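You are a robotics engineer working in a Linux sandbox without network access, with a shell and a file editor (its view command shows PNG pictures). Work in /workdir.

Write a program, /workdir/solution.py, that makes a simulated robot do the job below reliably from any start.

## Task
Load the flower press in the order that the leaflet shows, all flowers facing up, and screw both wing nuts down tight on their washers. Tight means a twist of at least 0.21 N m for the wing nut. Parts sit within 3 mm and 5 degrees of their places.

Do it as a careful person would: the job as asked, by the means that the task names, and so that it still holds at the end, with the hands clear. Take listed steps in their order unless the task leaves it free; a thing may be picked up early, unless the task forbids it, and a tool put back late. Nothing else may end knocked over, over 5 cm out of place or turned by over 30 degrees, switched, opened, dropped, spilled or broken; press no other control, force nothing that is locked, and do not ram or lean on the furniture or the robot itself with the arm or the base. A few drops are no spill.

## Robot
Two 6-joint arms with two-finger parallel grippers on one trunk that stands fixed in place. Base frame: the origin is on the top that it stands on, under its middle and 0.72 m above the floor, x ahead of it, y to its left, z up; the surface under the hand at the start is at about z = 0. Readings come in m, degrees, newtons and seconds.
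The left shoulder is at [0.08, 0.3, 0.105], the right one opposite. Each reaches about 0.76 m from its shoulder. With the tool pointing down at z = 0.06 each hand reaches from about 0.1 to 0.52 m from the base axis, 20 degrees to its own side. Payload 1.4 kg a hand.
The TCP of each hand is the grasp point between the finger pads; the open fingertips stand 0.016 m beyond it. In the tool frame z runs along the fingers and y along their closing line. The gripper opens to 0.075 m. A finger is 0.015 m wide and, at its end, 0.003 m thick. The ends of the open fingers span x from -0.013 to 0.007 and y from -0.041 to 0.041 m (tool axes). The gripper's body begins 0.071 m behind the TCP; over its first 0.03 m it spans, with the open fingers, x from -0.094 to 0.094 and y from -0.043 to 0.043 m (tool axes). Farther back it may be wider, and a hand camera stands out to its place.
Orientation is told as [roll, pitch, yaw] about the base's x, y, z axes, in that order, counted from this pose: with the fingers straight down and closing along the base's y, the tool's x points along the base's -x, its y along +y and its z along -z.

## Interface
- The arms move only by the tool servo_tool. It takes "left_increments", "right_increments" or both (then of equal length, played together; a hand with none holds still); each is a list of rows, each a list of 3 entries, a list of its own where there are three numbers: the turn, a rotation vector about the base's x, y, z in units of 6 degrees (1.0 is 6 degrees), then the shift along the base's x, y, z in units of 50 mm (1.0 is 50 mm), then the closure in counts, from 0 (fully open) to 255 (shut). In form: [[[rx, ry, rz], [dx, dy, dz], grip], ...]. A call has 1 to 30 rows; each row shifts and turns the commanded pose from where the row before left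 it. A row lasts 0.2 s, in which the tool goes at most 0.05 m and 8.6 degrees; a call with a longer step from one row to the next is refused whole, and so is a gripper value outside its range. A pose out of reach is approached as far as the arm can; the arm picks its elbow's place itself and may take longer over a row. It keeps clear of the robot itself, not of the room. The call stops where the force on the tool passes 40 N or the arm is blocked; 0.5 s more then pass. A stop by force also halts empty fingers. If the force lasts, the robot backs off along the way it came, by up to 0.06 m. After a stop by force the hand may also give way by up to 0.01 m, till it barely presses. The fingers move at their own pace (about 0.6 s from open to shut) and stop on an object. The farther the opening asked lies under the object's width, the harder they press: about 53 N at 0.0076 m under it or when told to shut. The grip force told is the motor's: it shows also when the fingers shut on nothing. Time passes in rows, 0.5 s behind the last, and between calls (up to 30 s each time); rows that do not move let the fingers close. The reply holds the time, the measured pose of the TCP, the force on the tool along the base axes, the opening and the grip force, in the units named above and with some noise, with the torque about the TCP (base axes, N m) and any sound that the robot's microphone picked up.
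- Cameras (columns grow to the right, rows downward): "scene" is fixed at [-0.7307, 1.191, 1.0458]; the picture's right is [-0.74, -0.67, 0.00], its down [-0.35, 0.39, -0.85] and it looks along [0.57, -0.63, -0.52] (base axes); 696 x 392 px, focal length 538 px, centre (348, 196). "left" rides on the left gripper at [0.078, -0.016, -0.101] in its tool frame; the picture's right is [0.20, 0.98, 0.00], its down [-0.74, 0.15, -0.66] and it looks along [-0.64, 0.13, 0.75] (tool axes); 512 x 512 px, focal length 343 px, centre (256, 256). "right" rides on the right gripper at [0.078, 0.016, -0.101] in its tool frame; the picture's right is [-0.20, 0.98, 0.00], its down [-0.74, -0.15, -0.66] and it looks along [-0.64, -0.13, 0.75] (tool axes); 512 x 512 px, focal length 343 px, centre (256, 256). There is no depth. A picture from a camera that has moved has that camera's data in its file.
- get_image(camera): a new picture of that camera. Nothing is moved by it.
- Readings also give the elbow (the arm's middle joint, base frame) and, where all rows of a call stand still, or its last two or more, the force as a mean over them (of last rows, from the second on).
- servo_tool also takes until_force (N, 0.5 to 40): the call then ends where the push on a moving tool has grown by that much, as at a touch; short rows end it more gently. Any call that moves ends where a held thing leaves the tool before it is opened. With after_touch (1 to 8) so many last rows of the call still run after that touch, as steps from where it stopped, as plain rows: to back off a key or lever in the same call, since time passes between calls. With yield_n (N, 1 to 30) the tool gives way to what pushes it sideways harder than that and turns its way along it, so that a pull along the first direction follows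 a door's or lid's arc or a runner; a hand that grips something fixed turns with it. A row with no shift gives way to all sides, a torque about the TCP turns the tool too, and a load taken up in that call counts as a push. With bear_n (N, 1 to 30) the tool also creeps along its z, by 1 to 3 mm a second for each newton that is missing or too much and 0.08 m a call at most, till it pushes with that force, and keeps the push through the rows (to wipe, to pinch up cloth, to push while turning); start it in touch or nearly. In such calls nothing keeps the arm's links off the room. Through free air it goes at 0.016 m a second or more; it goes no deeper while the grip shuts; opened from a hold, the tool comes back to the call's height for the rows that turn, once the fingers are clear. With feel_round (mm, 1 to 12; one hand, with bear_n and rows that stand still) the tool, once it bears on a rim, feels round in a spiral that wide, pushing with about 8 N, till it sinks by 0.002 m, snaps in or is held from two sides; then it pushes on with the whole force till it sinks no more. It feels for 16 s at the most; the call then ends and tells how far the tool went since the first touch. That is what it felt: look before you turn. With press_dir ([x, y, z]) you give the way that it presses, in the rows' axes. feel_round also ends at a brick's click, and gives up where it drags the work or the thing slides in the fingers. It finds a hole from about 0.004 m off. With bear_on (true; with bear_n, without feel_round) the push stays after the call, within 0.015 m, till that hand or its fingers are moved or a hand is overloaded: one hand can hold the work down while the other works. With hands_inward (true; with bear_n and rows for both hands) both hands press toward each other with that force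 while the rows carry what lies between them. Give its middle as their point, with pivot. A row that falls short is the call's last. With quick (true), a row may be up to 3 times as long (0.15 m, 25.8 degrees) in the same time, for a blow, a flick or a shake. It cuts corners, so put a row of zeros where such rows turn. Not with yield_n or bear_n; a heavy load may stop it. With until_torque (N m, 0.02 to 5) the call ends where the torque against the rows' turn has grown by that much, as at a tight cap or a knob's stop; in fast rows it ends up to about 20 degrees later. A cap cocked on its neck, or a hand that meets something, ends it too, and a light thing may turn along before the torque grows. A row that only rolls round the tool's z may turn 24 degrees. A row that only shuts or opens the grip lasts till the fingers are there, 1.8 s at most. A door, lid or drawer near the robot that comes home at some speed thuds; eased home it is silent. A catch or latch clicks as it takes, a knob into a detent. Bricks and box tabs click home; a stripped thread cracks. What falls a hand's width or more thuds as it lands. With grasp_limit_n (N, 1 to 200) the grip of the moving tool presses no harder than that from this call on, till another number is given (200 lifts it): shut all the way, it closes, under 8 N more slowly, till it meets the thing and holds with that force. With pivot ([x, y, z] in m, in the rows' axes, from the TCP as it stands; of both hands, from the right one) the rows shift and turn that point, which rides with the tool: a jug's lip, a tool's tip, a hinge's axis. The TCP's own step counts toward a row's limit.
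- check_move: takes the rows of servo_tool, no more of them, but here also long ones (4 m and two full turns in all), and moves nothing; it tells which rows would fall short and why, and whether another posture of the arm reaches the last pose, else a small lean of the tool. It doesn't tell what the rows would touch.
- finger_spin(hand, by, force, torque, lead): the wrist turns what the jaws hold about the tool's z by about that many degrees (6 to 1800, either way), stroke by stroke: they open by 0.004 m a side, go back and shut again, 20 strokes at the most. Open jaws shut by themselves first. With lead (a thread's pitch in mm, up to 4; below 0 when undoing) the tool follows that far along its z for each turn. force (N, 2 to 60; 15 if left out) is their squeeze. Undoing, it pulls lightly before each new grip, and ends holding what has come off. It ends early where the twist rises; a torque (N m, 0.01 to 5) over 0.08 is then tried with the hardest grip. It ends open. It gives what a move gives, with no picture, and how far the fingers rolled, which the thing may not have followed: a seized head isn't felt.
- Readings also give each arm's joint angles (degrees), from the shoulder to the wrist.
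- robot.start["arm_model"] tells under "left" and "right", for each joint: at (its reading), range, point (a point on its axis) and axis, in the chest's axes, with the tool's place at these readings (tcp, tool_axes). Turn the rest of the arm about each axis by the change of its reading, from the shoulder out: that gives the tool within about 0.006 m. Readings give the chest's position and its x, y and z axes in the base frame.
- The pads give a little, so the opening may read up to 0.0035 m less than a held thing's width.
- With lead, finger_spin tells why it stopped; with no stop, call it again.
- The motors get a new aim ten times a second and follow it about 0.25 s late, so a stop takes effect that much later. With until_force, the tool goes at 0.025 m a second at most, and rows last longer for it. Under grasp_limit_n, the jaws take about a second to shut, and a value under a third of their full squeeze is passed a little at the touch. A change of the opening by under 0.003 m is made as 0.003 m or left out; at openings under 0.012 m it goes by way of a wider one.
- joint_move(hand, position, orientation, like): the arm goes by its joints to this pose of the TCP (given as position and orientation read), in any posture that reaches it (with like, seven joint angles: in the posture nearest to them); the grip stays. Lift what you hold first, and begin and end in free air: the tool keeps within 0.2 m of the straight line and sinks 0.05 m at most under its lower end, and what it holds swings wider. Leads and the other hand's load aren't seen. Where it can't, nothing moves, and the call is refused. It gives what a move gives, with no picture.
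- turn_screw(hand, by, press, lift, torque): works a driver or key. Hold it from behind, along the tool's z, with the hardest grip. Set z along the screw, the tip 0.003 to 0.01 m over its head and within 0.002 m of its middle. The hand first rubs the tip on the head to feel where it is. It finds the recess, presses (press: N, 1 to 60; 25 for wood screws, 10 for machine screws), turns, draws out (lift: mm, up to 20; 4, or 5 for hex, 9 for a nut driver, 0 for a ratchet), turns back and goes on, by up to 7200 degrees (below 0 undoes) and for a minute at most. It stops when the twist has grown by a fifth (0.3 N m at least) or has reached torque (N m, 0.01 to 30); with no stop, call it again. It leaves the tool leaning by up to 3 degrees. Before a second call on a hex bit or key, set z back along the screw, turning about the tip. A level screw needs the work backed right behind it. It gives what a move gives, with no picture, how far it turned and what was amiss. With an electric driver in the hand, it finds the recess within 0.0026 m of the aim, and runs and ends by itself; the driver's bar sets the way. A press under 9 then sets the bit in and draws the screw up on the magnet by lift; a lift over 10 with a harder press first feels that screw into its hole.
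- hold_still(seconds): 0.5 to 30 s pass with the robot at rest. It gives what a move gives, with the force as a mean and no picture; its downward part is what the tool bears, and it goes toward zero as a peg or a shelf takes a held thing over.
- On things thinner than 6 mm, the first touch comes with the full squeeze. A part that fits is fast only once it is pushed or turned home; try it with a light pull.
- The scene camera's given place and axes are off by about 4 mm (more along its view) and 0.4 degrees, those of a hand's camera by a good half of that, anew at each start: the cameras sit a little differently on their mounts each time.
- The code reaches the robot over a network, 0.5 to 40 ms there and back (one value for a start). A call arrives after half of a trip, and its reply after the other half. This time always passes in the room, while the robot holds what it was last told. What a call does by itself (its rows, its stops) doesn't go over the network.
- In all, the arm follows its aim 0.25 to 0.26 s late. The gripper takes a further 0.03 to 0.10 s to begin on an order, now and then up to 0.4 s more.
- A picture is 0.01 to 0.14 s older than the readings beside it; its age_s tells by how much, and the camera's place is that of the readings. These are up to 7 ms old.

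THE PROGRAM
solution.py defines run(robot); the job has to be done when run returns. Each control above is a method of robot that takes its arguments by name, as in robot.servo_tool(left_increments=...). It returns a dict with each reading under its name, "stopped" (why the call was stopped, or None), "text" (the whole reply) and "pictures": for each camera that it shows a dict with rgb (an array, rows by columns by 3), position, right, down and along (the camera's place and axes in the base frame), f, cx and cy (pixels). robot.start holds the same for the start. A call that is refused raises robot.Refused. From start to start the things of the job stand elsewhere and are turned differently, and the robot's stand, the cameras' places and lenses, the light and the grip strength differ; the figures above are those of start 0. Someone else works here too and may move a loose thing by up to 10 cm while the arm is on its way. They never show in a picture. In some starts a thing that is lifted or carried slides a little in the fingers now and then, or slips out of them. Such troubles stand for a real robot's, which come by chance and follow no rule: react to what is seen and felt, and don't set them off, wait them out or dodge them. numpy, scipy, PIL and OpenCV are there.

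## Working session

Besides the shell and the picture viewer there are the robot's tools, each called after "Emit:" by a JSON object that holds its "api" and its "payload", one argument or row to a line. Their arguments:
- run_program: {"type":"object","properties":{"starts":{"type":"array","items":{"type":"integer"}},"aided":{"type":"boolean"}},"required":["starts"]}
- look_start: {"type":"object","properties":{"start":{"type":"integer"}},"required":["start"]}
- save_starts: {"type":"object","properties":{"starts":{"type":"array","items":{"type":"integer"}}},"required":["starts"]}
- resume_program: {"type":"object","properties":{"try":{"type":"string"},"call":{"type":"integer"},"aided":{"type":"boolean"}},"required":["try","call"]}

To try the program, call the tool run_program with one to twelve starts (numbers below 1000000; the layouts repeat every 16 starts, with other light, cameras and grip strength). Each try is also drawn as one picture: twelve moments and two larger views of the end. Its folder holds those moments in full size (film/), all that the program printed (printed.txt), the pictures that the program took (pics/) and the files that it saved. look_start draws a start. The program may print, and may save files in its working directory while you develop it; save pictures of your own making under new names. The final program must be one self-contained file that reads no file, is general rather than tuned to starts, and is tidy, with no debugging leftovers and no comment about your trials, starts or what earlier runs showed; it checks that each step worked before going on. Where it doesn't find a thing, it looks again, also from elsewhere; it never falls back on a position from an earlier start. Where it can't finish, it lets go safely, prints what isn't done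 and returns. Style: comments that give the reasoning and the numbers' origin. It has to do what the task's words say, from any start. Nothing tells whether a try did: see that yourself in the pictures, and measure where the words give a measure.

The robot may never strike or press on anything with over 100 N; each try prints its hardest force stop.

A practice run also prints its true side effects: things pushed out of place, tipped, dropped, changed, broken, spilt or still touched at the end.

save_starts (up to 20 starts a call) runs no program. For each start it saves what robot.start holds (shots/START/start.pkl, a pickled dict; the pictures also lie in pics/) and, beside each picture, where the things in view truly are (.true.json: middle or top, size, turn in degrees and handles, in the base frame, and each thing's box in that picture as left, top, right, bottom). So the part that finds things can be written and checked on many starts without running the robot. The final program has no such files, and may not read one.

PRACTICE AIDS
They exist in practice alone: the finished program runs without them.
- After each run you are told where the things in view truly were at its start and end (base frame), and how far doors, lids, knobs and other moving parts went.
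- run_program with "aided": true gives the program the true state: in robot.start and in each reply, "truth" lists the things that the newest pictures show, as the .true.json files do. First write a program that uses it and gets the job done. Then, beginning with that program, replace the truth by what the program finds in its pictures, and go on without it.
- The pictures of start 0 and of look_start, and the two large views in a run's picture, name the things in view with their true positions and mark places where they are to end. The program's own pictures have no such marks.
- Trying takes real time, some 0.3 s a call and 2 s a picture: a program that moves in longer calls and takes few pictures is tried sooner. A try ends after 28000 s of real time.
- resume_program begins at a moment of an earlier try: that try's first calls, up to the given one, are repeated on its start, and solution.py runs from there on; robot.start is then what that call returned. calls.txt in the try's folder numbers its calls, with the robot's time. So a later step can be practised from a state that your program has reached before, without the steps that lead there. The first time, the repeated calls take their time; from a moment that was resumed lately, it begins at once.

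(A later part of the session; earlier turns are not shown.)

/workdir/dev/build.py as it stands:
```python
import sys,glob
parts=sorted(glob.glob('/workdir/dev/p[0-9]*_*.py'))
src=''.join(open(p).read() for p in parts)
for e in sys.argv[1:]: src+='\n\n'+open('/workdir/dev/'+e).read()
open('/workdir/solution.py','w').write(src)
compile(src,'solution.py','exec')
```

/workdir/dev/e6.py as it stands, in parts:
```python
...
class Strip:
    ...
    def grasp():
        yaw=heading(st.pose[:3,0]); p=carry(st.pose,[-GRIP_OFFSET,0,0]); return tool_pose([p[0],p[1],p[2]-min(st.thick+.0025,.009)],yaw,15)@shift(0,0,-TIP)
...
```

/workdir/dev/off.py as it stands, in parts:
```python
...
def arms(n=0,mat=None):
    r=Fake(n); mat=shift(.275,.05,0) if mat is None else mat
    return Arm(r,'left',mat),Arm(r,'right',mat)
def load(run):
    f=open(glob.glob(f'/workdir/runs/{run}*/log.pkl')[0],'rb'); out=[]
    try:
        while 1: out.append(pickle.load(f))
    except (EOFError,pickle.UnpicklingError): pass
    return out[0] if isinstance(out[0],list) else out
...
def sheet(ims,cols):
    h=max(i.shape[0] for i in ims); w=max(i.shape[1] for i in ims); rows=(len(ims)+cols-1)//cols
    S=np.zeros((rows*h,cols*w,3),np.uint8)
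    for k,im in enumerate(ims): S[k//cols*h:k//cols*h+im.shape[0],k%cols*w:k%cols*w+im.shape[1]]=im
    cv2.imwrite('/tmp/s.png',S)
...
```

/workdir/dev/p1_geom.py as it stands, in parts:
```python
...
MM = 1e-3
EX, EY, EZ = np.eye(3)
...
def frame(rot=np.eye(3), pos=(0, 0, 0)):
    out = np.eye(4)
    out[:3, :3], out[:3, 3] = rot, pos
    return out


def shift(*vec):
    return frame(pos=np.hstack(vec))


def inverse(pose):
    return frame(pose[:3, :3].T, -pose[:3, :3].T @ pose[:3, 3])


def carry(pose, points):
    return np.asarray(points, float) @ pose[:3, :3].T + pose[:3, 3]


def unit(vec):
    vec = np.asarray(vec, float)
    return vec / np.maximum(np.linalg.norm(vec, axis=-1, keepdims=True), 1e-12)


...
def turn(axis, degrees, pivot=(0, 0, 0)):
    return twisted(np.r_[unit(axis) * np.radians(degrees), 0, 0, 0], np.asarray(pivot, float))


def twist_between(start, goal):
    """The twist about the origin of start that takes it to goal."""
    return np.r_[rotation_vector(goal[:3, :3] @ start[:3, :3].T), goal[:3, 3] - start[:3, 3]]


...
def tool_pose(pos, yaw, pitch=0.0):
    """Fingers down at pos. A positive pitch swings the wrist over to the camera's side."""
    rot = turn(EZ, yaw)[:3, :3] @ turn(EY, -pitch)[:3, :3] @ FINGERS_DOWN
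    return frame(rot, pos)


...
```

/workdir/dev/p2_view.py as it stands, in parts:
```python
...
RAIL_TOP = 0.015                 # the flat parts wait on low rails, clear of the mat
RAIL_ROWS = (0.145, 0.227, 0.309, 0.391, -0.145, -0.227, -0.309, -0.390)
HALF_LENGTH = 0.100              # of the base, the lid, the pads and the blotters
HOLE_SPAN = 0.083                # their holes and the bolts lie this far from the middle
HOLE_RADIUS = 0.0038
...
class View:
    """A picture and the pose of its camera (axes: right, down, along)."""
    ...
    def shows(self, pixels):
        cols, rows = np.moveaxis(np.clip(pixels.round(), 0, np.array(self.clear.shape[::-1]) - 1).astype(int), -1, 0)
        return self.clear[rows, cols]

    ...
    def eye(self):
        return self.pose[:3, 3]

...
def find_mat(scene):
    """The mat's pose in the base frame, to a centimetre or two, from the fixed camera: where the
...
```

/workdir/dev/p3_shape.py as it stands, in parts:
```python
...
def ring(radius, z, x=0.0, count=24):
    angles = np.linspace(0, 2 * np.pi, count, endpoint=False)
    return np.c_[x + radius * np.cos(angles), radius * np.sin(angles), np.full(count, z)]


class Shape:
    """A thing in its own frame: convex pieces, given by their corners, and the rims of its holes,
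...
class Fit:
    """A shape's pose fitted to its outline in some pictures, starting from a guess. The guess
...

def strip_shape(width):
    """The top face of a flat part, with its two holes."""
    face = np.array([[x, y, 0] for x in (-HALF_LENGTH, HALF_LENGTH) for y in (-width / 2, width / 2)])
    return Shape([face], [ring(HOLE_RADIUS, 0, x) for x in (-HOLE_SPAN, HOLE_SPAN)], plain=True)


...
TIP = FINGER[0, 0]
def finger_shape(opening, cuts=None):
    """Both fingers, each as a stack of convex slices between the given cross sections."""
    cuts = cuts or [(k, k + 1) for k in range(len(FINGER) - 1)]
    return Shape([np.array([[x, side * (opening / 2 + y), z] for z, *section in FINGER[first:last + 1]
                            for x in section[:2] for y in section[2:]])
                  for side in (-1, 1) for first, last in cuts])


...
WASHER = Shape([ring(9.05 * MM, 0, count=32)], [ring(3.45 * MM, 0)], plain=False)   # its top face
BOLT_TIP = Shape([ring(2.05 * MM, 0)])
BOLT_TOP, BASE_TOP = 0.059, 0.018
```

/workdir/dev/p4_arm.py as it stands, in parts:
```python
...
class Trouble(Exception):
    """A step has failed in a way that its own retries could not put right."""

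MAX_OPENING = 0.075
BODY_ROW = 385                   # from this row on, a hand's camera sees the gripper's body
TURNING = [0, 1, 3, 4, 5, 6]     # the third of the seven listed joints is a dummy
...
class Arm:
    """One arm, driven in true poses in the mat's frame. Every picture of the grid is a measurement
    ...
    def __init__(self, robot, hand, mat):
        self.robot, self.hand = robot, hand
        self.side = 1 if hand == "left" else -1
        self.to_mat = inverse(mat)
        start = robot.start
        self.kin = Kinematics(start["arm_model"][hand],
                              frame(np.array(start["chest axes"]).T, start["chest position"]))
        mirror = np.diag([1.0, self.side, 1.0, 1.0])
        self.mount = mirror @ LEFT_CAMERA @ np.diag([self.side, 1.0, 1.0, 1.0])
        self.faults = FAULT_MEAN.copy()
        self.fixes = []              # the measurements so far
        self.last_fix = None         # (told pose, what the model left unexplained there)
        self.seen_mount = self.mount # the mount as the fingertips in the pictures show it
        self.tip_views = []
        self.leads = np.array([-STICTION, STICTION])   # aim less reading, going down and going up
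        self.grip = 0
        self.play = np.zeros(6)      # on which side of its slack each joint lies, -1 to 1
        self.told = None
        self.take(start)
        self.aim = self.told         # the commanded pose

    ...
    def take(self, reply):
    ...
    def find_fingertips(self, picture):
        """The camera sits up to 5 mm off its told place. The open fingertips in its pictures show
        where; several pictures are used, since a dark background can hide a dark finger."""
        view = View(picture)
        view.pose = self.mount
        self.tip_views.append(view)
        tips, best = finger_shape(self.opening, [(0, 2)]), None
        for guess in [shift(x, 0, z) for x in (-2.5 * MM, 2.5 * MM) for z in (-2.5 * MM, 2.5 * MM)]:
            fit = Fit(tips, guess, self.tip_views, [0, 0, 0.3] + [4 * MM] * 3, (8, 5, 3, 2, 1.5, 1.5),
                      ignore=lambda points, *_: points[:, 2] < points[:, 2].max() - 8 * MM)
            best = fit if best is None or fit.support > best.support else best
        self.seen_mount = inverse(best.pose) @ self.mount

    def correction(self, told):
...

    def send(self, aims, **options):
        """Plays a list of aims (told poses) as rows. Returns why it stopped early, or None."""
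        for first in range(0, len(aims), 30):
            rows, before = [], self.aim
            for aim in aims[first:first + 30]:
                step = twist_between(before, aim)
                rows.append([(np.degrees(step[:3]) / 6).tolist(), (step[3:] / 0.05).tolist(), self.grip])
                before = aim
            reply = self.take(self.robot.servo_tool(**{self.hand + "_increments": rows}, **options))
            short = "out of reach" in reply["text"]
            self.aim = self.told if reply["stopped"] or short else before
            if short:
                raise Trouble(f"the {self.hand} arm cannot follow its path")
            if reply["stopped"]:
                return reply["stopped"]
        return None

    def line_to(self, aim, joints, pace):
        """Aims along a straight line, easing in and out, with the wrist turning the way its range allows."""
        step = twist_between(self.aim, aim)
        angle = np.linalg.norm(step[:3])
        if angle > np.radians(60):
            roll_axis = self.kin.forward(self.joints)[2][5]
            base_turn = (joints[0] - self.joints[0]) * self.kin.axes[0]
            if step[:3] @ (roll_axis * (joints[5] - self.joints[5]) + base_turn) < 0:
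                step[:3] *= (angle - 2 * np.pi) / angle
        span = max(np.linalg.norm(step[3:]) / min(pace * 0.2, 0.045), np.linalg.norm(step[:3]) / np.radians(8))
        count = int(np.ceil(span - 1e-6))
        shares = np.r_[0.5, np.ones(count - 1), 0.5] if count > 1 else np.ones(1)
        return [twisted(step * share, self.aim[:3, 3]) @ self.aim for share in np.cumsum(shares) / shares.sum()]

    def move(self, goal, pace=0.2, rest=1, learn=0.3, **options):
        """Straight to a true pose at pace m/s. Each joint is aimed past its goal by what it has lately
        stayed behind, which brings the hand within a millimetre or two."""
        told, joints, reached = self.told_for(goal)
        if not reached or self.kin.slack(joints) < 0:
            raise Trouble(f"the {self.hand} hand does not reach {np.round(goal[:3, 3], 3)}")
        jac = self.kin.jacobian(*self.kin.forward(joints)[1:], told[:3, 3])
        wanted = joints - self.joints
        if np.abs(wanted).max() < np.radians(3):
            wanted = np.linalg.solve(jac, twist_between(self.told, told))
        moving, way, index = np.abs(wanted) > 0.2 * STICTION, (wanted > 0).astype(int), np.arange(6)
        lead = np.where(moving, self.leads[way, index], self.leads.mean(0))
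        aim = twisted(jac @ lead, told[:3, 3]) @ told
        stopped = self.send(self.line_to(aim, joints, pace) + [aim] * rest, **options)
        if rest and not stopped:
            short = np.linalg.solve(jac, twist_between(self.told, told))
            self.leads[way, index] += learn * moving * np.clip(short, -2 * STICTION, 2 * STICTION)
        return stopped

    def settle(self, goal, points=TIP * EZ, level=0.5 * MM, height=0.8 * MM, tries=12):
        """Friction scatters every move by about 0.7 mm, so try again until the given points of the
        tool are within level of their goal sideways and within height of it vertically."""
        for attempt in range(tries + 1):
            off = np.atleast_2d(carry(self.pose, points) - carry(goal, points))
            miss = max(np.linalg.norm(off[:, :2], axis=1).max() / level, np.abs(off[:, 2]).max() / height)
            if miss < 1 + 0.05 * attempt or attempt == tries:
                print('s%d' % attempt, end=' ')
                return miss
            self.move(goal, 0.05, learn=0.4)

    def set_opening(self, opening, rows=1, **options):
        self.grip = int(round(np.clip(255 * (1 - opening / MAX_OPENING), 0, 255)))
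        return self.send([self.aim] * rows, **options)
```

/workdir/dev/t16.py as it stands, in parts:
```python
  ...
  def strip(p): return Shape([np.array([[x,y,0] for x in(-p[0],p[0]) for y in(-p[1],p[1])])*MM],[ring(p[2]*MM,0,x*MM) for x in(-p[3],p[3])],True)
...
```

```bash
cd /workdir/dev; python3 - <<'E'
import re
s=open('p3_shape.py').read()
s=s.replace('''def strip_shape(width):
    """The top face of a flat part, with its two holes."""
    face = np.array([[x, y, 0] for x in (-HALF_LENGTH, HALF_LENGTH) for y in (-width / 2, width / 2)])
    return Shape([face], [ring(HOLE_RADIUS, 0, x) for x in (-HOLE_SPAN, HOLE_SPAN)], plain=True)
''','''def best_fit(shape, guesses, views, spread, reaches, enough=1.0, **options):
    """The best of the fits from several guesses; the first one with enough support will do."""
    best = None
    for guess in guesses:
        fit = Fit(shape, guess, views, spread, reaches, **options)
        best = fit if best is None or fit.support > best.support else best
        if best.support > enough:
            break
    return best


def rounded_outline(half_width, radius, z, inset=0.0):
    arc = np.array([[np.cos(a), np.sin(a)] for a in np.radians([0, 30, 60, 90])]) * (radius - inset)
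    corner = arc + [HALF_LENGTH - radius, half_width - radius]
    return np.array([[sx * x, sy * y, z] for sx in (-1, 1) for sy in (-1, 1) for x, y in corner])


# The flat parts: origin in the middle of the top face, x along them. A pad's or a blotter's top
# face stands out from its darker sides. The lid's does not, so its whole silhouette is used.
SHEET = Shape([np.array([[x, y, 0] for x in (-HALF_LENGTH, HALF_LENGTH) for y in (-0.027, 0.027)])],
              [ring(HOLE_RADIUS, 0, x) for x in (-HOLE_SPAN, HOLE_SPAN)], plain=True)
BOARD = Shape([np.vstack([rounded_outline(0.028, 4 * MM, z * MM, inset * MM)
                          for z, inset in ((0, 0.8), (-0.8, 0), (-9.2, 0), (-10, 0.8))])],
              [ring(HOLE_RADIUS, -0.8 * MM, x) for x in (-HOLE_SPAN, HOLE_SPAN)])
''')
s=s.replace('''BOLT_TIP = Shape([ring(2.05 * MM, 0)])
BOLT_TOP, BASE_TOP = 0.059, 0.018
''','''BOLT_TOP, BASE_TOP = 0.059, 0.018


def bolts_shape(foot, sides=(-1, 1)):
    """The bolts from the height foot up, in the press's frame (x along it, z = 0 on the table)."""
    cuts = ((2.9 * MM, foot), (2.9 * MM, BOLT_TOP - 1.5 * MM), (2.0 * MM, BOLT_TOP))
    return Shape([np.vstack([ring(*cut, side * HOLE_SPAN) for cut in cuts]) for side in sides],
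                 [ring(2.05 * MM, BOLT_TOP, side * HOLE_SPAN) for side in sides])
''')
open('p3_shape.py','w').write(s)

s=open('p4_arm.py').read()
s=s.replace('''MAX_OPENING = 0.075
''','''class Lost(Trouble):
    """A part is not where it was believed to be, in the hand or on the table."""


MAX_OPENING = 0.075
CARRY_HEIGHT = 0.095             # of the TCP: a held part then clears the bolts by 20 mm
''')
s=s.replace('''        self.grip = 0
        self.play''','''        self.grip = 0
        self.load = None             # the part in the hand
        self.play''')
s=s.replace('''        tips, best = finger_shape(self.opening, [(0, 2)]), None
        for guess in [shift(x, 0, z) for x in (-2.5 * MM, 2.5 * MM) for z in (-2.5 * MM, 2.5 * MM)]:
            fit = Fit(tips, guess, self.tip_views, [0, 0, 0.3] + [4 * MM] * 3, (8, 5, 3, 2, 1.5, 1.5),
                      ignore=lambda points, *_: points[:, 2] < points[:, 2].max() - 8 * MM)
            best = fit if best is None or fit.support > best.support else best
        self.seen_mount = inverse(best.pose) @ self.mount
''','''        guesses = [shift(x, 0, z) for x in (-2.5 * MM, 2.5 * MM) for z in (-2.5 * MM, 2.5 * MM)]
        fit = best_fit(finger_shape(self.opening, [(0, 2)]), guesses, self.tip_views,
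                       [0, 0, 0.3] + [4 * MM] * 3, (8, 5, 3, 2, 1.5, 1.5),
                       ignore=lambda points, *_: points[:, 2] < points[:, 2].max() - 8 * MM)
        self.seen_mount = inverse(fit.pose) @ self.mount
''')
i=s.index('    def send(self'); j=s.index('    def line_to')
s=s[:i]+'''    def play_rows(self, aims, **options):
        rows, before = [], self.aim
        for aim in aims:
            step = twist_between(before, aim)
            rows.append([(np.degrees(step[:3]) / 6).tolist(), (step[3:] / 0.05).tolist(), self.grip])
            before = aim
        reply = self.take(self.robot.servo_tool(**{self.hand + "_increments": rows}, **options))
        short = "out of reach" in reply["text"]
        self.aim = self.told if reply["stopped"] or short else before
        if short:
            raise Trouble(f"the {self.hand} arm cannot follow its path")
        return reply["stopped"]

    def holds(self, width):
        """The pads give by up to 3.5 mm, and a part that is gripped a little askew reads wider."""
        return self.squeeze > 1.0 and -3.5 * MM < self.opening - width < 2.5 * MM

    def send(self, aims, **options):
        """Plays a list of aims (told poses) as rows. Returns why it stopped early, or None."""
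        for first in range(0, len(aims), 30):
            stopped = self.play_rows(aims[first:first + 30], **options)
            if self.load and (stopped or not self.holds(self.load.width)):
                self.play_rows([self.aim] * 4)   # empty fingers go on closing
                if not self.holds(self.load.width):
                    part, self.load = self.load, None
                    part.pose = self.pose @ part.in_hand
                    raise Lost(f"the {part.name} has slipped out of the {self.hand} hand")
            if stopped:
                return stopped
        return None

'''+s[j:]
s=s.replace('''        stopped = self.send(self.line_to(aim, joints, pace) + [aim] * rest, **options)
        if rest and not stopped:''','''        stopped = self.send(self.line_to(aim, joints, pace) + [aim] * rest, **options)
        if stopped and not options:
            raise Trouble(f"the {self.hand} arm was stopped: {stopped}")
        if rest and not stopped:''')
s=s.replace('''                print('s%d' % attempt, end=' ')
''','')
i=s.index('    def set_opening')
s=s[:i]+'''    def rise(self, pace=0.1):
        pose = self.pose
        if pose[2, 3] < CARRY_HEIGHT - 5 * MM:
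            self.move(shift(0, 0, CARRY_HEIGHT - pose[2, 3]) @ pose, pace, rest=0)

    def travel(self, goal):
        """Up, across and down to goal."""
        if np.linalg.norm(twist_between(self.pose, goal) * [0.1, 0.1, 0.1, 1, 1, 0]) > 8 * MM:
            self.rise()
            if goal[2, 3] < CARRY_HEIGHT - 5 * MM:
                self.move(shift(0, 0, CARRY_HEIGHT - goal[2, 3]) @ goal, rest=0)
        self.move(goal, 0.1 if goal[2, 3] < CARRY_HEIGHT - 5 * MM else 0.2)

    def aim_opening(self, opening):
        """Sets the opening that the fingers go to during the next rows."""
        self.grip = int(round(np.clip(255 * (1 - opening / MAX_OPENING), 0, 255)))

    def set_opening(self, opening, **options):
        self.aim_opening(opening)
        self.send([self.aim], **options)
'''
open('p4_arm.py','w').write(s)
E
cat > p5_parts.py <<'E'


# ---------------------------------------------------------------------------
# The parts
# ---------------------------------------------------------------------------

class Part:
    """A loose part. pose is where it was last seen; in_hand is its pose in the tool's frame."""

    def __init__(self, name, shape, width, squeeze, holes):
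        self.name, self.shape = name, shape
        self.width, self.squeeze = width, squeeze   # between the fingers, and their force in N
        self.holes = np.array(holes, float)         # where the bolts enter it
        self.pose = self.in_hand = None


class Strip(Part):
    """A pad, a blotter or the lid. It is held by its long edges, so nothing touches the flowers."""

    def __init__(self, name):
        # The gentlest grips that keep them from turning in the fingers; far too little to buckle a sheet.
        shape, width, self.thickness, squeeze = {"pad": (SHEET, 0.054, 0.004, 8), "lid": (BOARD, 0.056, 0.010, 25)
                                                 }.get(name, (SHEET, 0.054, 0.002, 5))
        super().__init__(name, shape, width, squeeze, [[x, 0, -self.thickness] for x in (-HOLE_SPAN, HOLE_SPAN)])
E
cat > p6_job.py <<'E'


# ---------------------------------------------------------------------------
# The job
# ---------------------------------------------------------------------------

HOVER = 0.020          # the last look before a grip is taken from this far above it
FINGER_ROOM = 0.012    # the open fingers stand this much wider than the part


def lowest_fingertip(tool, width):
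    return carry(tool, np.vstack(finger_shape(width, [(0, 2)]).pieces))[:, 2].min()


class Job:
    def __init__(self, robot):
        mat = find_mat(View(robot.start["pictures"]["scene"]))
        self.arms = [Arm(robot, hand, mat) for hand in ("left", "right")]
        self.main, self.helper = self.arms
        self.active = None
        self.press = turn(EZ, -90)
        self.top = BASE_TOP

    def park(self, arm):
        arm.rise()
        arm.move(arm.to_mat @ turn(EZ, arm.side * 45, arm.kin.points[0]) @ arm.kin.tool, rest=0)

    def use(self, arm):
        if arm is not self.active:
            self.park(self.arms[arm is self.arms[0]])
            self.active = arm
        return arm

    def locate(self, part, view, guess, slides):
        guesses = [guess @ shift(x, y, 0) for x, y in slides]
        return best_fit(part.shape, guesses, [view], [2, 3, 3, 4 * MM, 4 * MM, 3 * MM], (10, 6, 4, 2.5, 1.5), 0.55)

    def track(self, arm):
        """Measures afresh how the part lies in the hand. Returns its true pose."""
        part, view = arm.load, arm.look()
        guess = view.tool @ part.in_hand
        guesses = [guess @ shift(x * MM, 0, z * MM) @ turn(EY, tilt, carry(inverse(part.in_hand), TIP * EZ))
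                   for tilt in (0, -4, 4, -9, 9, -15) for x, z in ((0, 0), (0, -3), (-6, 0), (6, 0))]
        fit = best_fit(part.shape, guesses, [view], [2, 3, 3] + [3 * MM] * 3, (8, 6, 4, 2.5, 1.5), 0.52)
        debug('track', sp(fit.pose), 'slip', sp(inverse(guess) @ fit.pose), round(fit.support, 2), view.fixed)
        if fit.support < 0.33:
            raise Trouble(f"the {part.name} does not show in the {arm.hand} hand")
        part.in_hand = inverse(view.tool) @ fit.pose
        return fit.pose

    def pick(self, arm, part, grasp):
        """Grips a part and lifts it. grasp gives the tool's pose for a pose of the part."""
        arm.aim_opening(part.width + FINGER_ROOM)
        for _ in range(3):
            goal = grasp(part.pose)
            arm.travel(shift(0, 0, HOVER) @ goal)
            fit = self.locate(part, arm.look(), part.pose, [(x * MM, y * MM) for x in (0, -8, 8) for y in (0, -6, 6)])
            debug('hover', part.name, sp(fit.pose), round(fit.support, 2))
            if fit.support < 0.4:
                raise Lost(f"the {part.name} is no longer where it was")
            part.pose = fit.pose
            if np.linalg.norm(grasp(part.pose)[:3, 3] - goal[:3, 3]) < 6 * MM:
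                break
        goal = grasp(part.pose)
        arm.move(goal, 0.05)
        arm.settle(goal, level=1.2 * MM, height=0.8 * MM, tries=6)
        arm.set_opening(0, grasp_limit_n=part.squeeze)
        if not arm.holds(part.width):
            raise Lost(f"the {arm.hand} hand has missed the {part.name}")
        arm.load, part.in_hand = part, inverse(arm.pose) @ part.pose
        arm.rise()
        self.track(arm)

    def release(self, arm):
        part, arm.load = arm.load, None
        arm.set_opening(part.width + FINGER_ROOM)
        arm.rise()

    def lay(self, arm, place):
        """Sets the held part down at a pose."""
        part = arm.load
        arm.travel(shift(0, 0, 8 * MM) @ place @ inverse(part.in_hand))
        self.track(arm)
        goal = shift(0, 0, 1.0 * MM) @ place @ inverse(part.in_hand)
        arm.move(goal, 0.03)
        arm.settle(goal, level=1.5 * MM, height=1.0 * MM, tries=3)
        part.pose = place
        self.release(arm)

    def enter_bolts(self, arm, seat, depth):
        """Brings the held part, which is to end at seat, onto the bolts until their tips are depth into it."""
        part = arm.load
        holes = carry(seat, part.holes)

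        def at(height):
            return shift(0, 0, BOLT_TOP + height - holes[0, 2]) @ seat @ inverse(part.in_hand)

        arm.travel(at(6 * MM))
        for _ in range(8):
            self.track(arm)
            miss = arm.settle(at(2 * MM), carry(part.in_hand, part.holes), 0.6 * MM, 1.2 * MM)
            arm.move(at(-depth), 0.02)
            now = carry(self.track(arm), part.holes)
            debug('entered', round(miss, 1), (now - holes)[:, :2].ravel() * 1e3, (now[:, 2] - BOLT_TOP) * 1e3)
            if (now[:, 2] > BOLT_TOP - depth / 2).any() and np.abs(now - holes)[:, :2].max() < 1.5 * MM:
                arm.move(at(-depth - 1 * MM), 0.02)
                now = carry(self.track(arm), part.holes)
                debug('  more', (now - holes)[:, :2].ravel() * 1e3, (now[:, 2] - BOLT_TOP) * 1e3)
            if (now[:, 2] < BOLT_TOP - depth / 2).all() and np.abs(now - holes)[:, :2].max() < 3 * MM:
                return
            arm.move(at(6 * MM), 0.03)
        raise Trouble(f"the {part.name} does not go onto the bolts")

    def slide_down(self, arm, seat):
        """Lowers the held part along the bolts until the fingertips all but touch the stack, and lets go."""
        part = arm.load
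        goal = seat @ inverse(part.in_hand)
        gap = max(self.top - lowest_fingertip(goal, part.width), 0) + 1.0 * MM
        start = arm.pose[2, 3] - goal[2, 3]
        # In one long move the hand would stray sideways by 2 mm, more than the holes' clearance.
        for height in np.linspace(start, gap, int((start - gap) / 0.012) + 2)[1:]:
            arm.move(shift(0, 0, height) @ goal, 0.05)
        part.pose = seat
        self.release(arm)

    def measure_press(self, view):
        fit = Fit(bolts_shape(self.top + MM), self.press, [view], [0, 0, 0.5, 1.5 * MM, 1.5 * MM, 0], (4, 3, 2, 1.5),
                  ignore=lambda points, pixels, view: ~view.shows(pixels) | (points[:, 2] < self.top + 1.5 * MM))
        debug('press', sp(fit.pose), round(fit.support, 2))
        if fit.support > 0.4:
            self.press = fit.pose

    def strip_grasp(self, strip):
        depth = min(strip.thickness + 3.0 * MM, 10 * MM)
        return lambda pose: pose @ tool_pose([-0.018, 0, -depth], 0, 15) @ shift(0, 0, -TIP)

    def stack(self, strip):
        arm = self.use(self.main)
        self.pick(arm, strip, self.strip_grasp(strip))
        seat = shift(0, 0, self.top + strip.thickness) @ self.press
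        self.enter_bolts(arm, seat, 4.5 * MM)
        self.slide_down(arm, seat)
        arm.travel(self.press @ tool_pose((-0.045, 0, 0.1), 0, 10))
        view = arm.look()
        fit = self.locate(strip, view, seat, [(0, 0)])
        debug('placed', sp(inverse(seat) @ fit.pose), round(fit.support, 2), arm.reply['time_s'])
        self.top += strip.thickness
        self.measure_press(view)

    def shift_strip(self, arm, strip, row):
        self.pick(self.use(arm), strip, self.strip_grasp(strip))
        self.lay(arm, shift(0, row, RAIL_TOP + strip.thickness))
E
cat > dbg.py <<'E'
import pickle,sys
np.set_printoptions(linewidth=200,suppress=True,precision=2)
def show(t): return np.r_[np.degrees(t[:3]),t[3:]*1e3]
def sp(T): return show(twist_between(np.eye(4),T))
DBG=open('debug.txt','w')
def debug(*a): print('[%d #%d]'%(len(LOG)-1,SPY[0].n),*a,file=DBG,flush=True)
SPY=[]
class Spy:
    def __init__(s,robot): s.r=robot; s.start=robot.start; s.Refused=robot.Refused; s.f=open('replies.txt','w'); s.n=0; s.truth=None; SPY.append(s)
    def __getattr__(s,name):
        fn=getattr(s.r,name)
        def call(**k):
            r=fn(**k); s.n+=1
            if r.get('truth'): s.truth=r['truth']
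            a={x:(np.round(np.sum([np.r_[np.array(w[0])*6,np.array(w[1])*50] for w in y],0),2).tolist(),len(y),y[-1][2]) if x.endswith('increments') else y for x,y in k.items()}
            other='right_' if 'left' in str(k) else 'left_'
            s.f.write('#%d %s %s\n   stopped=%r %s\n'%(s.n,name,a,r.get('stopped'),' | '.join(l for l in r['text'].split('\n') if not l.startswith((other,'chest')) and 'elbow:' not in l) if name!='get_image' else '')); s.f.flush()
            return r
        return call
REAL_LOOK=Arm.look
LOG=[]; LOGF=open('log.pkl','wb')
def look(a,tag=''):
    v=REAL_LOOK(a); tag=tag or sys._getframe(1).f_code.co_name
    if not v.fixed or np.abs(show(a.surprise)).max()>2.5: debug('look',len(LOG),a.hand[0],tag,v.fixed,show(getattr(a,'surprise',np.zeros(6))))
    d=dict(tag=tag,hand=a.hand,rgb=cv2.imencode('.png',v.rgb.astype(np.uint8))[1],fixed=v.fixed,f=v.f,centre=v.centre,pose=v.pose,tool=v.tool,opening=a.opening,truth=getattr(a.robot,'truth',None)); pickle.dump(d,LOGF); LOGF.flush(); LOG.append(0); return v
Arm.look=look
def spy(a,target,dist,yaw,pitch,pixel=(256,110)):
    T=tool_pose((0,0,0),yaw,pitch); C=T@a.camera
    ray=unit(C[:3,:3]@np.r_[(np.array(pixel)-256)/343,1])
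    return shift(np.array(target)-dist*ray-C[:3,3])@T
def things(robot,name):
    t=robot.truth; t=t['things'] if isinstance(t,dict) else t
    return [x for x in t if name in x['name'] and x['centre'][2]>-.02]
def flat(o,depth=0):
    """objects -> plain data"""
    if isinstance(o,(Arm,)): return ('Arm',o.hand)
    return o
def checkpoint(job,name):
    """Saves the job's state; resume at call SPY[0].n."""
    import io
    class P(pickle.Pickler):
        def persistent_id(s,o):
            if isinstance(o,Spy): return 'robot'
            if isinstance(o,type) and globals().get(o.__name__) is o: return 'c:'+o.__name__
            for k in('SHEET','BOARD','NUT','WASHER'):
                if o is globals()[k]: return 'c:'+k
    def plain(o):
        return o
    for a in job.arms: a.reply={k:v for k,v in a.reply.items() if k!='pictures'}; a.tip_views=[None]*len(a.tip_views)
    with open('ck_%s.pkl'%name,'wb') as f: P(f,protocol=2).dump((SPY[0].n,job))
    debug('checkpoint',name,SPY[0].n)
def restore(robot,path):
    class U(pickle.Unpickler):
        def persistent_load(s,k): return robot if k=='robot' else globals()[k[2:]]
    n,job=U(open(path,'rb')).load(); robot.n=n
    return job
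E
cat > e7.py <<'E'
def run(robot):
    robot=Spy(robot); job=Job(robot); L,R=job.arms
    for p,y,pi in [((-.05,-.3,.13),0,0),((-.04,-.2,.12),45,0),((0,-.15,.12),90,0),((-.04,-.15,.10),130,0),((-.06,-.15,.11),30,15),((-.02,-.3,.10),-30,10)]:
        job.use(R).move(tool_pose(p,y,pi)); R.look()
    for p,y,pi in [((-.05,.27,.13),0,0),((-.04,.1,.12),-45,0),((0,.03,.12),-90,0),((-.13,.10,.12),-100,0),((-.12,.0,.10),-130,0),((-.06,0,.11),-30,15),((0,.045,.10),-90,10)]:
        job.use(L).move(tool_pose(p,y,pi)); v=L.look()
    job.measure_press(v)
    def mk(n,y):
        s=Strip(n); s.pose=shift(0,y,RAIL_TOP+s.thickness); return s
    pads=[mk('pad',y) for y in RAIL_ROWS[:4]]; purple,pink,yellow,lid=[mk(n,y) for n,y in zip(('purple','pink','yellow','lid'),RAIL_ROWS[4:])]
    try:
        job.stack(pads[0]); job.shift_strip(L,purple,.145)
        for st in (pink,pads[1],yellow,pads[2],purple,pads[3],lid):
            if st in (pink,yellow,lid): job.shift_strip(R,st,-.145)
            job.stack(st)
        checkpoint(job,'lid')
    except Trouble as e:
        print('TROUBLE',e,robot.n); debug('TROUBLE',e)
        a=job.active; here=a.pose; a.set_opening(.075) if not a.load else 0
        for dx,yaw in((0,0),(-.03,-40),(-.03,40)):
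            try: a.travel(shift(dx,0,.13-here[2,3])@turn(EZ,yaw,here[:3,3])@here); a.look()
            except Trouble: pass
E
python3 build.py dbg.py e7.py
```

```text
(no output)
```

Emit:
{"api": "run_program", "payload": {
  "starts": [8,2,5,10],
  "aided": true
}}

```text
start 8: the program ran to its end; ended at 330 s after 280 calls; force stops 0; side effects: none; picture: runs/017_start8/film.png
truly, at the start (base frame, m): corrugated card pad middle [0.275, 0.195, 0.017], turned 0.0 degrees; flower blotter middle [0.275, -0.177, 0.016], turned 0.0 degrees; corrugated card pad middle [0.275, 0.277, 0.017], turned 0.0 degrees; flower blotter middle [0.275, -0.259, 0.016], turned 0.0 degrees; corrugated card pad middle [0.275, 0.359, 0.017], turned 0.0 degrees; flower blotter middle [0.275, -0.095, 0.016], turned 0.0 degrees; corrugated card pad middle [0.275, 0.441, 0.017], turned 0.0 degrees; flower press lid middle [0.275, -0.34, 0.02], turned 0.0 degrees; flower press base middle [0.275, 0.05, 0.033], turned -90.0 degrees; project board middle [0.275, 0.05, 0.008], turned -90.0 degrees; leaflet middle [0.513, 0.103, 0.273], turned -90.0 degrees; filled resin mould middle [0.7, 0.33, 0.146], turned 90.0 degrees; yellow t-shirt middle [0.14, 0.64, 0.032], its own corners (two of the hem, then the upper outer ends) [[0.144, 0.561, 0.001], [0.141, 0.633, 0.001], [0.244, 0.679, 0.001], [0.065, 0.579, 0.001]], the middle of its top edge [0.165, 0.734, 0.002], 21% lying open; round gift tag middle [0.715, -0.332, 0.154], turned 90.0 degrees; dish of teal paint middle [0.71, 0.44, 0.148], turned 90.0 degrees
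truly, at the end (base frame, m): corrugated card pad middle [0.275, 0.051, 0.026], turned -90.0 degrees; corrugated card pad middle [0.275, 0.051, 0.032], turned -90.0 degrees; flower blotter middle [0.275, 0.05, 0.034], turned -90.0 degrees; corrugated card pad middle [0.275, 0.05, 0.037], turned -91.0 degrees; flower press lid middle [0.275, 0.05, 0.044], turned -91.0 degrees; washer middle [0.19, 0.025, 0.017], turned -90.0 degrees; washer middle [0.19, -0.025, 0.017], turned -90.0 degrees; wing nut middle [0.117, -0.044, 0.005], turned 38.0 degrees; flower press base middle [0.275, 0.05, 0.033], turned -90.0 degrees; project board middle [0.275, 0.05, 0.008], turned -90.0 degrees; leaflet middle [0.513, 0.103, 0.273], turned -90.0 degrees; leaflet middle [0.037, -0.403, -0.187], turned -90.0 degrees

start 2: the program ran to its end; ended at 360 s after 299 calls; force stops 0; side effects: none; picture: runs/017_start2/film.png
truly, at the start (base frame, m): corrugated card pad middle [0.275, 0.195, 0.017], turned 0.0 degrees; flower blotter middle [0.275, -0.177, 0.016], turned 0.0 degrees; corrugated card pad middle [0.275, 0.277, 0.017], turned 0.0 degrees; flower blotter middle [0.275, -0.259, 0.016], turned 0.0 degrees; corrugated card pad middle [0.275, 0.359, 0.017], turned 0.0 degrees; flower blotter middle [0.275, -0.095, 0.016], turned 0.0 degrees; corrugated card pad middle [0.275, 0.441, 0.017], turned 0.0 degrees; flower press lid middle [0.275, -0.34, 0.02], turned 0.0 degrees; washer middle [0.19, 0.025, 0.017], turned -90.0 degrees; washer middle [0.19, -0.025, 0.017], turned -90.0 degrees; wing nut middle [0.187, 0.066, 0.011], turned -117.0 degrees; wing nut middle [0.08, 0.009, 0.005], turned -26.0 degrees; flower press base middle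 [0.275, 0.05, 0.033], turned -90.0 degrees; project board middle [0.275, 0.05, 0.008], turned -90.0 degrees; leaflet middle [0.528, 0.05, 0.273], turned -83.0 degrees; filled resin mould middle [0.7, 0.33, 0.146], turned 90.0 degrees
truly, at the end (base frame, m): corrugated card pad middle [0.275, 0.049, 0.02], turned -90.0 degrees; flower blotter middle [0.274, 0.05, 0.023], turned -90.0 degrees; corrugated card pad middle [0.275, 0.049, 0.026], turned -90.0 degrees; flower blotter middle [0.274, 0.049, 0.029], turned -90.0 degrees; corrugated card pad middle [0.274, 0.051, 0.032], turned -90.0 degrees; flower blotter middle [0.275, 0.05, 0.034], turned -90.0 degrees; corrugated card pad middle [0.275, 0.05, 0.037], turned -90.0 degrees; flower press lid middle [0.274, 0.05, 0.044], turned -90.0 degrees; washer middle [0.19, 0.025, 0.017], turned -90.0 degrees; washer middle [0.19, -0.025, 0.017], turned -90.0 degrees; wing nut middle [0.187, 0.066, 0.011], turned -117.0 degrees; wing nut middle [0.08, 0.009, 0.005], turned -26.0 degrees; flower press base middle [0.275, 0.05, 0.033], turned -90.0 degrees; project board middle [0.275, 0.05, 0.008], turned -90.0 degrees; leaflet middle [0.528, 0.05, 0.273], turned -83.0 degrees; leaflet middle [0.037, -0.403, -0.187], turned -90.0 degrees

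start 5: the program ran to its end; ended at 330 s after 276 calls; force stops 0; side effects: none; picture: runs/017_start5/film.png
truly, at the start (base frame, m): corrugated card pad middle [0.275, 0.195, 0.017], turned 0.0 degrees; flower blotter middle [0.275, -0.177, 0.016], turned 0.0 degrees; corrugated card pad middle [0.275, 0.277, 0.017], turned 0.0 degrees; flower blotter middle [0.275, -0.259, 0.016], turned 0.0 degrees; corrugated card pad middle [0.275, 0.359, 0.017], turned 0.0 degrees; flower blotter middle [0.275, -0.095, 0.016], turned 0.0 degrees; corrugated card pad middle [0.275, 0.441, 0.017], turned 0.0 degrees; flower press lid middle [0.275, -0.34, 0.02], turned 0.0 degrees; washer middle [0.19, 0.025, 0.017], turned -90.0 degrees; washer middle [0.19, -0.025, 0.017], turned -90.0 degrees; wing nut middle [0.096, 0.089, 0.005], turned 111.0 degrees; wing nut middle [0.114, 0.153, 0.005], turned -105.0 degrees; flower press base middle [0.275, 0.05, 0.033], turned -90.0 degrees; project board middle [0.275, 0.05, 0.008], turned -90.0 degrees; leaflet middle [0.524, 0.063, 0.273], turned -90.0 degrees; yellow t-shirt middle [0.14, 0.64, 0.032], its own corners (two of the hem, then the upper outer ends) [[0.144, 0.561, 0.001], [0.141, 0.633, 0.001], [0.244, 0.679, 0.001], [0.065, 0.579, 0.001]], the middle of its top edge [0.165, 0.734, 0.002], 21% lying open
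truly, at the end (base frame, m): corrugated card pad middle [0.276, 0.049, 0.02], turned -90.0 degrees; flower blotter middle [0.276, 0.049, 0.023], turned -90.0 degrees; corrugated card pad middle [0.276, 0.05, 0.026], turned -90.0 degrees; flower blotter middle [0.275, 0.049, 0.029], turned -90.0 degrees; corrugated card pad middle [0.276, 0.049, 0.032], turned -90.0 degrees; flower blotter middle [0.276, 0.05, 0.034], turned -90.0 degrees; corrugated card pad middle [0.275, 0.05, 0.037], turned -90.0 degrees; flower press lid middle [0.275, 0.049, 0.044], turned -90.0 degrees; washer middle [0.19, 0.025, 0.017], turned -90.0 degrees; washer middle [0.19, -0.025, 0.017], turned -90.0 degrees; wing nut middle [0.096, 0.089, 0.005], turned 111.0 degrees; wing nut middle [0.114, 0.153, 0.005], turned -105.0 degrees; flower press base middle [0.275, 0.05, 0.033], turned -90.0 degrees; project board middle [0.275, 0.05, 0.008], turned -90.0 degrees; leaflet middle [0.524, 0.063, 0.273], turned -90.0 degrees

start 10: the program ran to its end; ended at 329 s after 274 calls; force stops 0; side effects: none; picture: runs/017_start10/film.png
truly, at the start (base frame, m): corrugated card pad middle [0.275, 0.195, 0.017], turned 0.0 degrees; flower blotter middle [0.275, -0.177, 0.016], turned 0.0 degrees; corrugated card pad middle [0.275, 0.277, 0.017], turned 0.0 degrees; flower blotter middle [0.275, -0.259, 0.016], turned 0.0 degrees; corrugated card pad middle [0.275, 0.359, 0.017], turned 0.0 degrees; flower blotter middle [0.275, -0.095, 0.016], turned 0.0 degrees; corrugated card pad middle [0.275, 0.441, 0.017], turned 0.0 degrees; flower press lid middle [0.275, -0.34, 0.02], turned 0.0 degrees; washer middle [0.19, 0.025, 0.017], turned -90.0 degrees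; washer middle [0.19, -0.025, 0.017], turned -90.0 degrees; wing nut middle [0.07, -0.048, 0.005], turned 121.0 degrees; wing nut middle [0.143, -0.013, 0.006], turned -48.0 degrees; flower press base middle [0.275, 0.05, 0.033], turned -90.0 degrees; project board middle [0.275, 0.05, 0.008], turned -90.0 degrees; leaflet middle [0.534, -0.014, 0.273], turned -94.0 degrees; yellow t-shirt middle [0.14, 0.64, 0.032], its own corners (two of the hem, then the upper outer ends) [[0.144, 0.561, 0.001], [0.141, 0.633, 0.001], [0.244, 0.679, 0.001], [0.065, 0.579, 0.001]], the middle of its top edge [0.165, 0.734, 0.002], 21% lying open
truly, at the end (base frame, m): corrugated card pad middle [0.274, 0.05, 0.02], turned -90.0 degrees; flower blotter middle [0.274, 0.049, 0.023], turned -90.0 degrees; corrugated card pad middle [0.274, 0.049, 0.026], turned -90.0 degrees; flower blotter middle [0.274, 0.049, 0.029], turned -90.0 degrees; corrugated card pad middle [0.274, 0.05, 0.032], turned -90.0 degrees; flower blotter middle [0.274, 0.05, 0.034], turned -90.0 degrees; corrugated card pad middle [0.275, 0.051, 0.037], turned -90.0 degrees; flower press lid middle [0.274, 0.049, 0.044], turned -90.0 degrees; washer middle [0.19, 0.025, 0.017], turned -90.0 degrees; washer middle [0.19, -0.025, 0.017], turned -90.0 degrees; wing nut middle [0.07, -0.048, 0.005], turned 121.0 degrees; wing nut middle [0.143, -0.013, 0.006], turned -48.0 degrees; flower press base middle [0.275, 0.05, 0.033], turned -90.0 degrees; project board middle [0.275, 0.05, 0.008], turned -90.0 degrees; leaflet middle [0.534, -0.014, 0.273], turned -94.0 degrees
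```

```bash
cd /workdir/runs; cat 017_start8/debug.txt | cut -c1-150; for s in 2 5 10; do echo == $s; grep -E "entered|more|look|TROU|check" 017_start$s/debug.txt | cut -c1-120; done
```

```text
[-1 #3] look 0 r run True [-1.2  -2.41 -1.52 -4.23 -3.82 -5.55]
[0 #5] look 1 r run True [ 0.01 -0.26  0.08 -3.57 -0.81 -1.88]
[5 #16] look 6 l run True [ -2.04   3.98   6.68   9.31 -17.55   4.67]
[6 #18] look 7 l run True [-0.21  0.26 -0.12 -8.26  4.64 -0.57]
[12 #28] press [ -0.    -0.   -89.98   0.04  -0.08   0.  ] 0.58
[13 #31] hover pad [ -0.01   0.05   0.04  -0.44 145.25  19.34] 0.8
[14 #36] track [ -0.13  -0.6    0.17   0.79 143.75  86.41] slip [ 0.15  0.1   0.13 -0.57 -0.39 -0.64] 0.75 True
[15 #39] track [  0.12   0.15 -90.03  -0.15   1.83  69.45] slip [ 0.06 -0.03 -0.01 -0.06 -0.03  0.1 ] 0.78 True
[16 #45] track [ -0.36   0.34 -89.78   0.64   0.55  58.88] slip [-0.04 -0.02  0.01 -0.03  0.01  0.02] 0.78 True
[16 #45] entered 0.7 [0.27 0.62 0.88 0.64] [-4.11 -4.12]
[17 #52] placed [ 0.29  0.17 -0.02  0.35  0.53  0.33] 0.69 63.9
[17 #52] press [ -0.    -0.   -89.84   0.25  -0.18   0.  ] 0.57
[18 #55] hover purple [   0.06   -0.19    0.02   -0.04 -145.01   16.69] 0.85
[19 #59] track [  -0.59   -0.38    0.03    0.32 -146.98   86.44] slip [ 0.03  0.05  0.19  0.05 -0.61 -0.32] 0.78 True
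[20 #62] track [ -0.21   0.3   -0.4   -1.3  144.72  24.94] slip [ 0.07 -0.02 -0.02  0.03 -0.02 -0.06] 0.83 True
[21 #69] hover pink [  -0.43   -0.26   -0.08   -0.2  -227.05   17.21] 0.79
[22 #75] track [   0.06   -1.18   -0.53    1.98 -224.2    84.96] slip [ 0.19 -0.03 -0.14  0.39  0.89  0.08] 0.64 True
[23 #78] track [   0.29    0.72   -0.11   -2.36 -144.49   24.79] slip [ 0.13  0.1  -0.01  0.   -0.01  0.02] 0.78 True
[24 #85] hover pink [   0.01   -0.25   -0.17   -0.15 -145.2    16.94] 0.84
[25 #92] track [  -0.7    -0.6    -0.11   -1.67 -145.32   86.88] slip [-0.26 -0.06  0.08 -1.84 -0.16 -0.17] 0.68 True
[26 #95] track [  0.12  -0.22 -89.86   1.73   0.5   68.34] slip [ 0.13  0.06  0.02  1.06  0.03 -0.16] 0.69 True
[27 #102] track [ -0.03   0.23 -90.09  -0.26   0.25  56.08] slip [-0.05 -0.02  0.03 -0.03  0.02  0.05] 0.72 True
[27 #102] entered 1.0 [-0.19  0.43 -0.85  0.45] [-4.7  -5.13]
[28 #109] placed [ 0.32  0.13 -0.25  0.4  -0.07  0.43] 0.7 132.6
[28 #109] press [ -0.    -0.   -90.02  -0.06  -0.19   0.  ] 0.66
[29 #112] hover pad [  0.12   0.08   0.02  -0.38 226.94  19.2 ] 0.79
[29 #118] look 30 l track True [ 0.41 -0.86  0.27 -2.05 -1.77 -2.56]
[30 #118] track [  0.18  -0.76   0.06   2.39 225.96  87.78] slip [ 0.03  0.08  0.07 -0.3  -0.01 -0.35] 0.77 True
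[31 #121] track [  0.06  -0.05 -90.     1.17  -0.3   69.29] slip [-0.05 -0.04  0.01 -0.03  0.01  0.07] 0.76 True
[32 #125] track [ -0.15  -0.23 -90.13   0.21  -0.53  59.39] slip [ 0.15 -0.46  0.04 -0.06  0.    0.15] 0.75 True
[32 #125] entered 1.0 [ 0.39 -0.37  0.15 -0.35] [-3.93 -3.29]
[33 #132] placed [ 0.2   0.19 -0.13 -1.3   0.31  0.21] 0.69 156.9
[33 #132] press [ -0.    -0.   -89.92   0.54  -0.16   0.  ] 0.63
[34 #136] hover yellow [  -0.51   -0.44   -0.16   -0.17 -308.91   17.19] 0.77
[35 #141] track [  -0.51   -1.26   -0.28    2.16 -311.14   84.25] slip [ 0.07 -0.06  0.19 -0.09  0.    0.29] 0.72 True
[36 #144] track [  -0.08    0.35   -0.32   -2.17 -145.16   23.4 ] slip [ 0.04  0.06 -0.02  0.01 -0.02  0.01] 0.75 True
[37 #151] hover yellow [   0.05   -0.24   -0.06    0.27 -145.56   16.94] 0.85
[38 #155] track [  -0.76   -0.68   -0.51    0.52 -144.73   89.63] slip [-0.2  -0.16 -0.41  0.23  0.94  0.68] 0.77 True
[39 #158] track [  0.09  -0.55 -90.01   1.16   0.7   67.52] slip [ 0.15 -0.06  0.   -0.03 -0.01  0.03] 0.68 True
[40 #162] track [  0.07  -0.03 -90.06   1.24   0.12  57.77] slip [-0.04 -0.03  0.01 -0.02 -0.01  0.03] 0.72 True
[40 #162] entered 0.5 [0.88 0.27 0.54 0.29] [-3.16 -3.29]
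[41 #168] placed [-0.09  1.71 -0.09 -1.59 -0.04  4.23] 0.58 203.4
[41 #168] press [ -0.    -0.   -89.85   0.37  -0.1    0.  ] 0.68
[42 #171] hover pad [  0.13  -0.25   0.05  -0.36 309.14  19.39] 0.78
[43 #179] track [  0.25  -1.21  -0.11   2.29 311.36  86.69] slip [-0.12  0.08 -0.19 -0.2   0.73 -0.42] 0.78 True
[44 #182] track [  0.13  -0.22 -89.81   0.86   2.06  70.18] slip [ 0.12 -0.02 -0.03 -0.04 -0.03  0.06] 0.76 True
[45 #188] track [ -0.12   0.19 -89.89   0.73   0.03  59.22] slip [-0.01 -0.02  0.02 -0.01  0.02  0.01] 0.74 True
[45 #188] entered 0.6 [0.35 0.12 0.33 0.14] [-3.69 -3.86]
[46 #194] placed [ 0.09  0.2  -0.19 -0.19 -0.04 -0.21] 0.65 231.4
[46 #194] press [ -0.    -0.   -89.89   0.39  -0.03   0.  ] 0.63
[47 #197] hover purple [  0.08  -0.09  -0.14   1.1  145.28  16.95] 0.85
[48 #201] track [ -0.6   -0.7   -0.2    0.56 144.34  85.66] slip [-0.23  0.06  0.   -0.96 -0.02  0.05] 0.79 True
[49 #204] track [ -0.27  -0.08 -89.97  -1.57   0.88  67.52] slip [ 0.09 -0.07  0.01 -0.02 -0.    0.12] 0.64 True
[50 #209] track [ -0.07   0.14 -89.88   1.18   0.29  57.54] slip [ 0.02 -0.05 -0.01 -0.04 -0.05  0.06] 0.65 True
[50 #209] entered 0.7 [0.73 0.31 0.84 0.33] [-3.36 -3.55]
[51 #215] placed [ 0.17  0.9  -0.29 -0.53 -0.92  1.97] 0.57 253.9
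[51 #215] press [ -0.    -0.   -90.13  -0.01   0.01   0.  ] 0.67
[52 #218] hover pad [  0.34  -0.24   0.16  -0.68 391.24  19.64] 0.73
[53 #224] track [  0.63  -0.91   0.22   0.88 392.07  86.96] slip [-0.13 -0.06  0.23 -0.5   0.29  0.01] 0.77 True
[54 #227] track [ -0.01  -0.43 -90.29  -1.04   0.7   70.4 ] slip [ 0.06 -0.04 -0.03 -0.01 -0.01  0.03] 0.77 True
[55 #233] track [ -0.27  -0.27 -90.15   0.74   0.01  59.52] slip [-0.07  0.01  0.01 -0.03  0.01  0.04] 0.75 True
[55 #233] entered 0.7 [ 0.76 -0.04  0.75 -0.01] [-3.95 -3.01]
[56 #239] placed [ 0.01  0.16 -0.28  0.51  0.02 -0.16] 0.65 279.3
[56 #239] press [ -0.    -0.   -90.14  -0.11   0.12   0.  ] 0.59
[57 #243] hover lid [  -0.96   -0.96   -0.09    0.49 -390.22   23.72] 0.6
[58 #247] track [  -0.18   -1.11   -0.      2.5  -394.08   90.64] slip [ 1.17  0.46  0.07 -0.76 -0.76  1.61] 0.64 True
[59 #250] track [  -0.81   -0.09    0.21   -2.45 -144.83   33.38] slip [-1.16 -0.23  0.14  0.34 -0.28 -0.57] 0.54 True
[60 #258] hover lid [  -1.26   -0.44   -0.47   -0.36 -144.82   24.63] 0.75
[61 #265] track [  -0.28   -0.34   -0.44   -1.29 -144.44   89.41] slip [ 1.15  0.13  0.04 -0.94 -0.85  0.22] 0.74 True
[62 #268] track [ -0.48   0.32 -90.23  -0.87   1.33  74.52] slip [-0.44 -0.01  0.19 -0.04  0.32  0.05] 0.65 True
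[63 #275] track [ -0.37  -0.34 -90.22  -0.45   0.46  64.57] slip [ 0.02 -0.5   0.1  -0.04  0.1   0.2 ] 0.63 True
[63 #275] entered 1.0 [-0.26  0.25 -0.41  0.28] [-5.05 -3.79]
[64 #280] placed [-2.08 -0.29 -0.46 -1.55 -0.23 -0.63] 0.59 329.9
[64 #280] press [ -0.    -0.   -90.15  -0.13  -0.     0.  ] 0.58
[64 #280] checkpoint lid 280
== 2
[-1 #3] look 0 r run True [  0.98   2.01   0.49   2.14 -15.38   2.66]
[5 #16] look 6 l run True [  0.42   3.69   4.35  10.15 -21.93  -1.1 ]
[6 #18] look 7 l run True [-0.2  -0.37  0.05 -5.61  5.47  3.9 ]
[16 #46] entered 1.2 [-0.19  0.19 -0.01  0.28] [-1.64 -6.46]
[17 #48]   more [0.32 1.62 0.78 1.65] [-4.82 -5.98]
[28 #102] entered 1.0 [ 0.13  0.24 -0.54  0.26] [-7.78 -7.03]
[30 #116] look 31 l track True [ 0.23 -0.98  0.18 -1.81 -1.25 -2.86]
[33 #128] entered 0.6 [0.14 0.18 0.23 0.2 ] [-4.86 -5.24]
[41 #170] entered 1.1 [0.66 0.71 1.45 0.73] [-5.2  -5.85]
[46 #198] entered 0.5 [-0.45  2.1   0.89  2.12] [-5.45 -5.46]
[51 #223] entered 1.2 [ 0.75 -1.   -0.31 -0.98] [-6.11 -6.6 ]
[56 #246] entered 0.8 [ 0.11 -0.16  0.37 -0.13] [-3.22 -4.91]
[64 #294] entered 0.9 [-1.    1.21 -1.44  1.23] [-5.79 -5.56]
[65 #299] checkpoint lid 299
== 5
[-1 #3] look 0 r run True [-0.36  0.74 -1.75 -7.57 -2.6  -0.45]
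[5 #16] look 6 l run True [-0.3   1.93  1.02 -6.   -7.73  1.75]
[16 #46] entered 0.8 [ 0.11 -0.43  0.07 -0.41] [-4.66 -4.27]
[27 #103] entered 0.6 [ 0.6  -0.05  0.99 -0.03] [-4.04 -3.24]
[32 #126] entered 1.0 [0.54 1.72 1.27 1.74] [-4.59 -4.6 ]
[40 #164] entered 1.2 [ 0.21 -0.2   0.34 -0.18] [-3.81 -3.93]
[45 #184] entered 0.7 [0.71 0.26 0.68 0.28] [-4.25 -3.58]
[50 #204] entered 1.0 [ 0.38 -0.44 -0.43 -0.42] [-6.86 -6.46]
[55 #230] entered 0.5 [0.26 0.08 0.29 0.1 ] [-4.13 -3.83]
[63 #271] entered 0.9 [-0.47  0.47 -0.05  0.5 ] [-2.89 -3.94]
[64 #276] checkpoint lid 276
== 10
[-1 #3] look 0 r run True [  0.59   0.18   0.4  -17.69  -5.59  -1.03]
[5 #16] look 6 l run True [ -1.95   2.44  -1.51 -12.4   -1.82   2.26]
[16 #46] entered 0.7 [-0.71  0.11  0.32  0.14] [-5.52 -6.64]
[27 #101] entered 0.9 [ 0.08 -0.23  0.78 -0.2 ] [-3.9  -6.28]
[29 #117] look 30 l track True [ 0.31 -1.18  0.24 -2.46 -3.22 -4.05]
[32 #124] entered 0.8 [ 0.57 -0.47  0.73 -0.45] [-4.21 -5.01]
[40 #159] entered 0.6 [ 0.09 -0.21  0.79 -0.19] [-4.81 -4.88]
[45 #181] entered 1.0 [0.73 0.29 0.96 0.31] [-3.89 -2.76]
[50 #203] entered 1.1 [-0.68  0.01  0.14  0.03] [-4.99 -4.98]
[55 #229] entered 0.2 [ 0.24 -0.51  0.25 -0.49] [-4.68 -5.17]
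[63 #269] entered 1.2 [-0.53  0.32 -0.43  0.35] [-4.47 -5.97]
[64 #274] checkpoint lid 274
```

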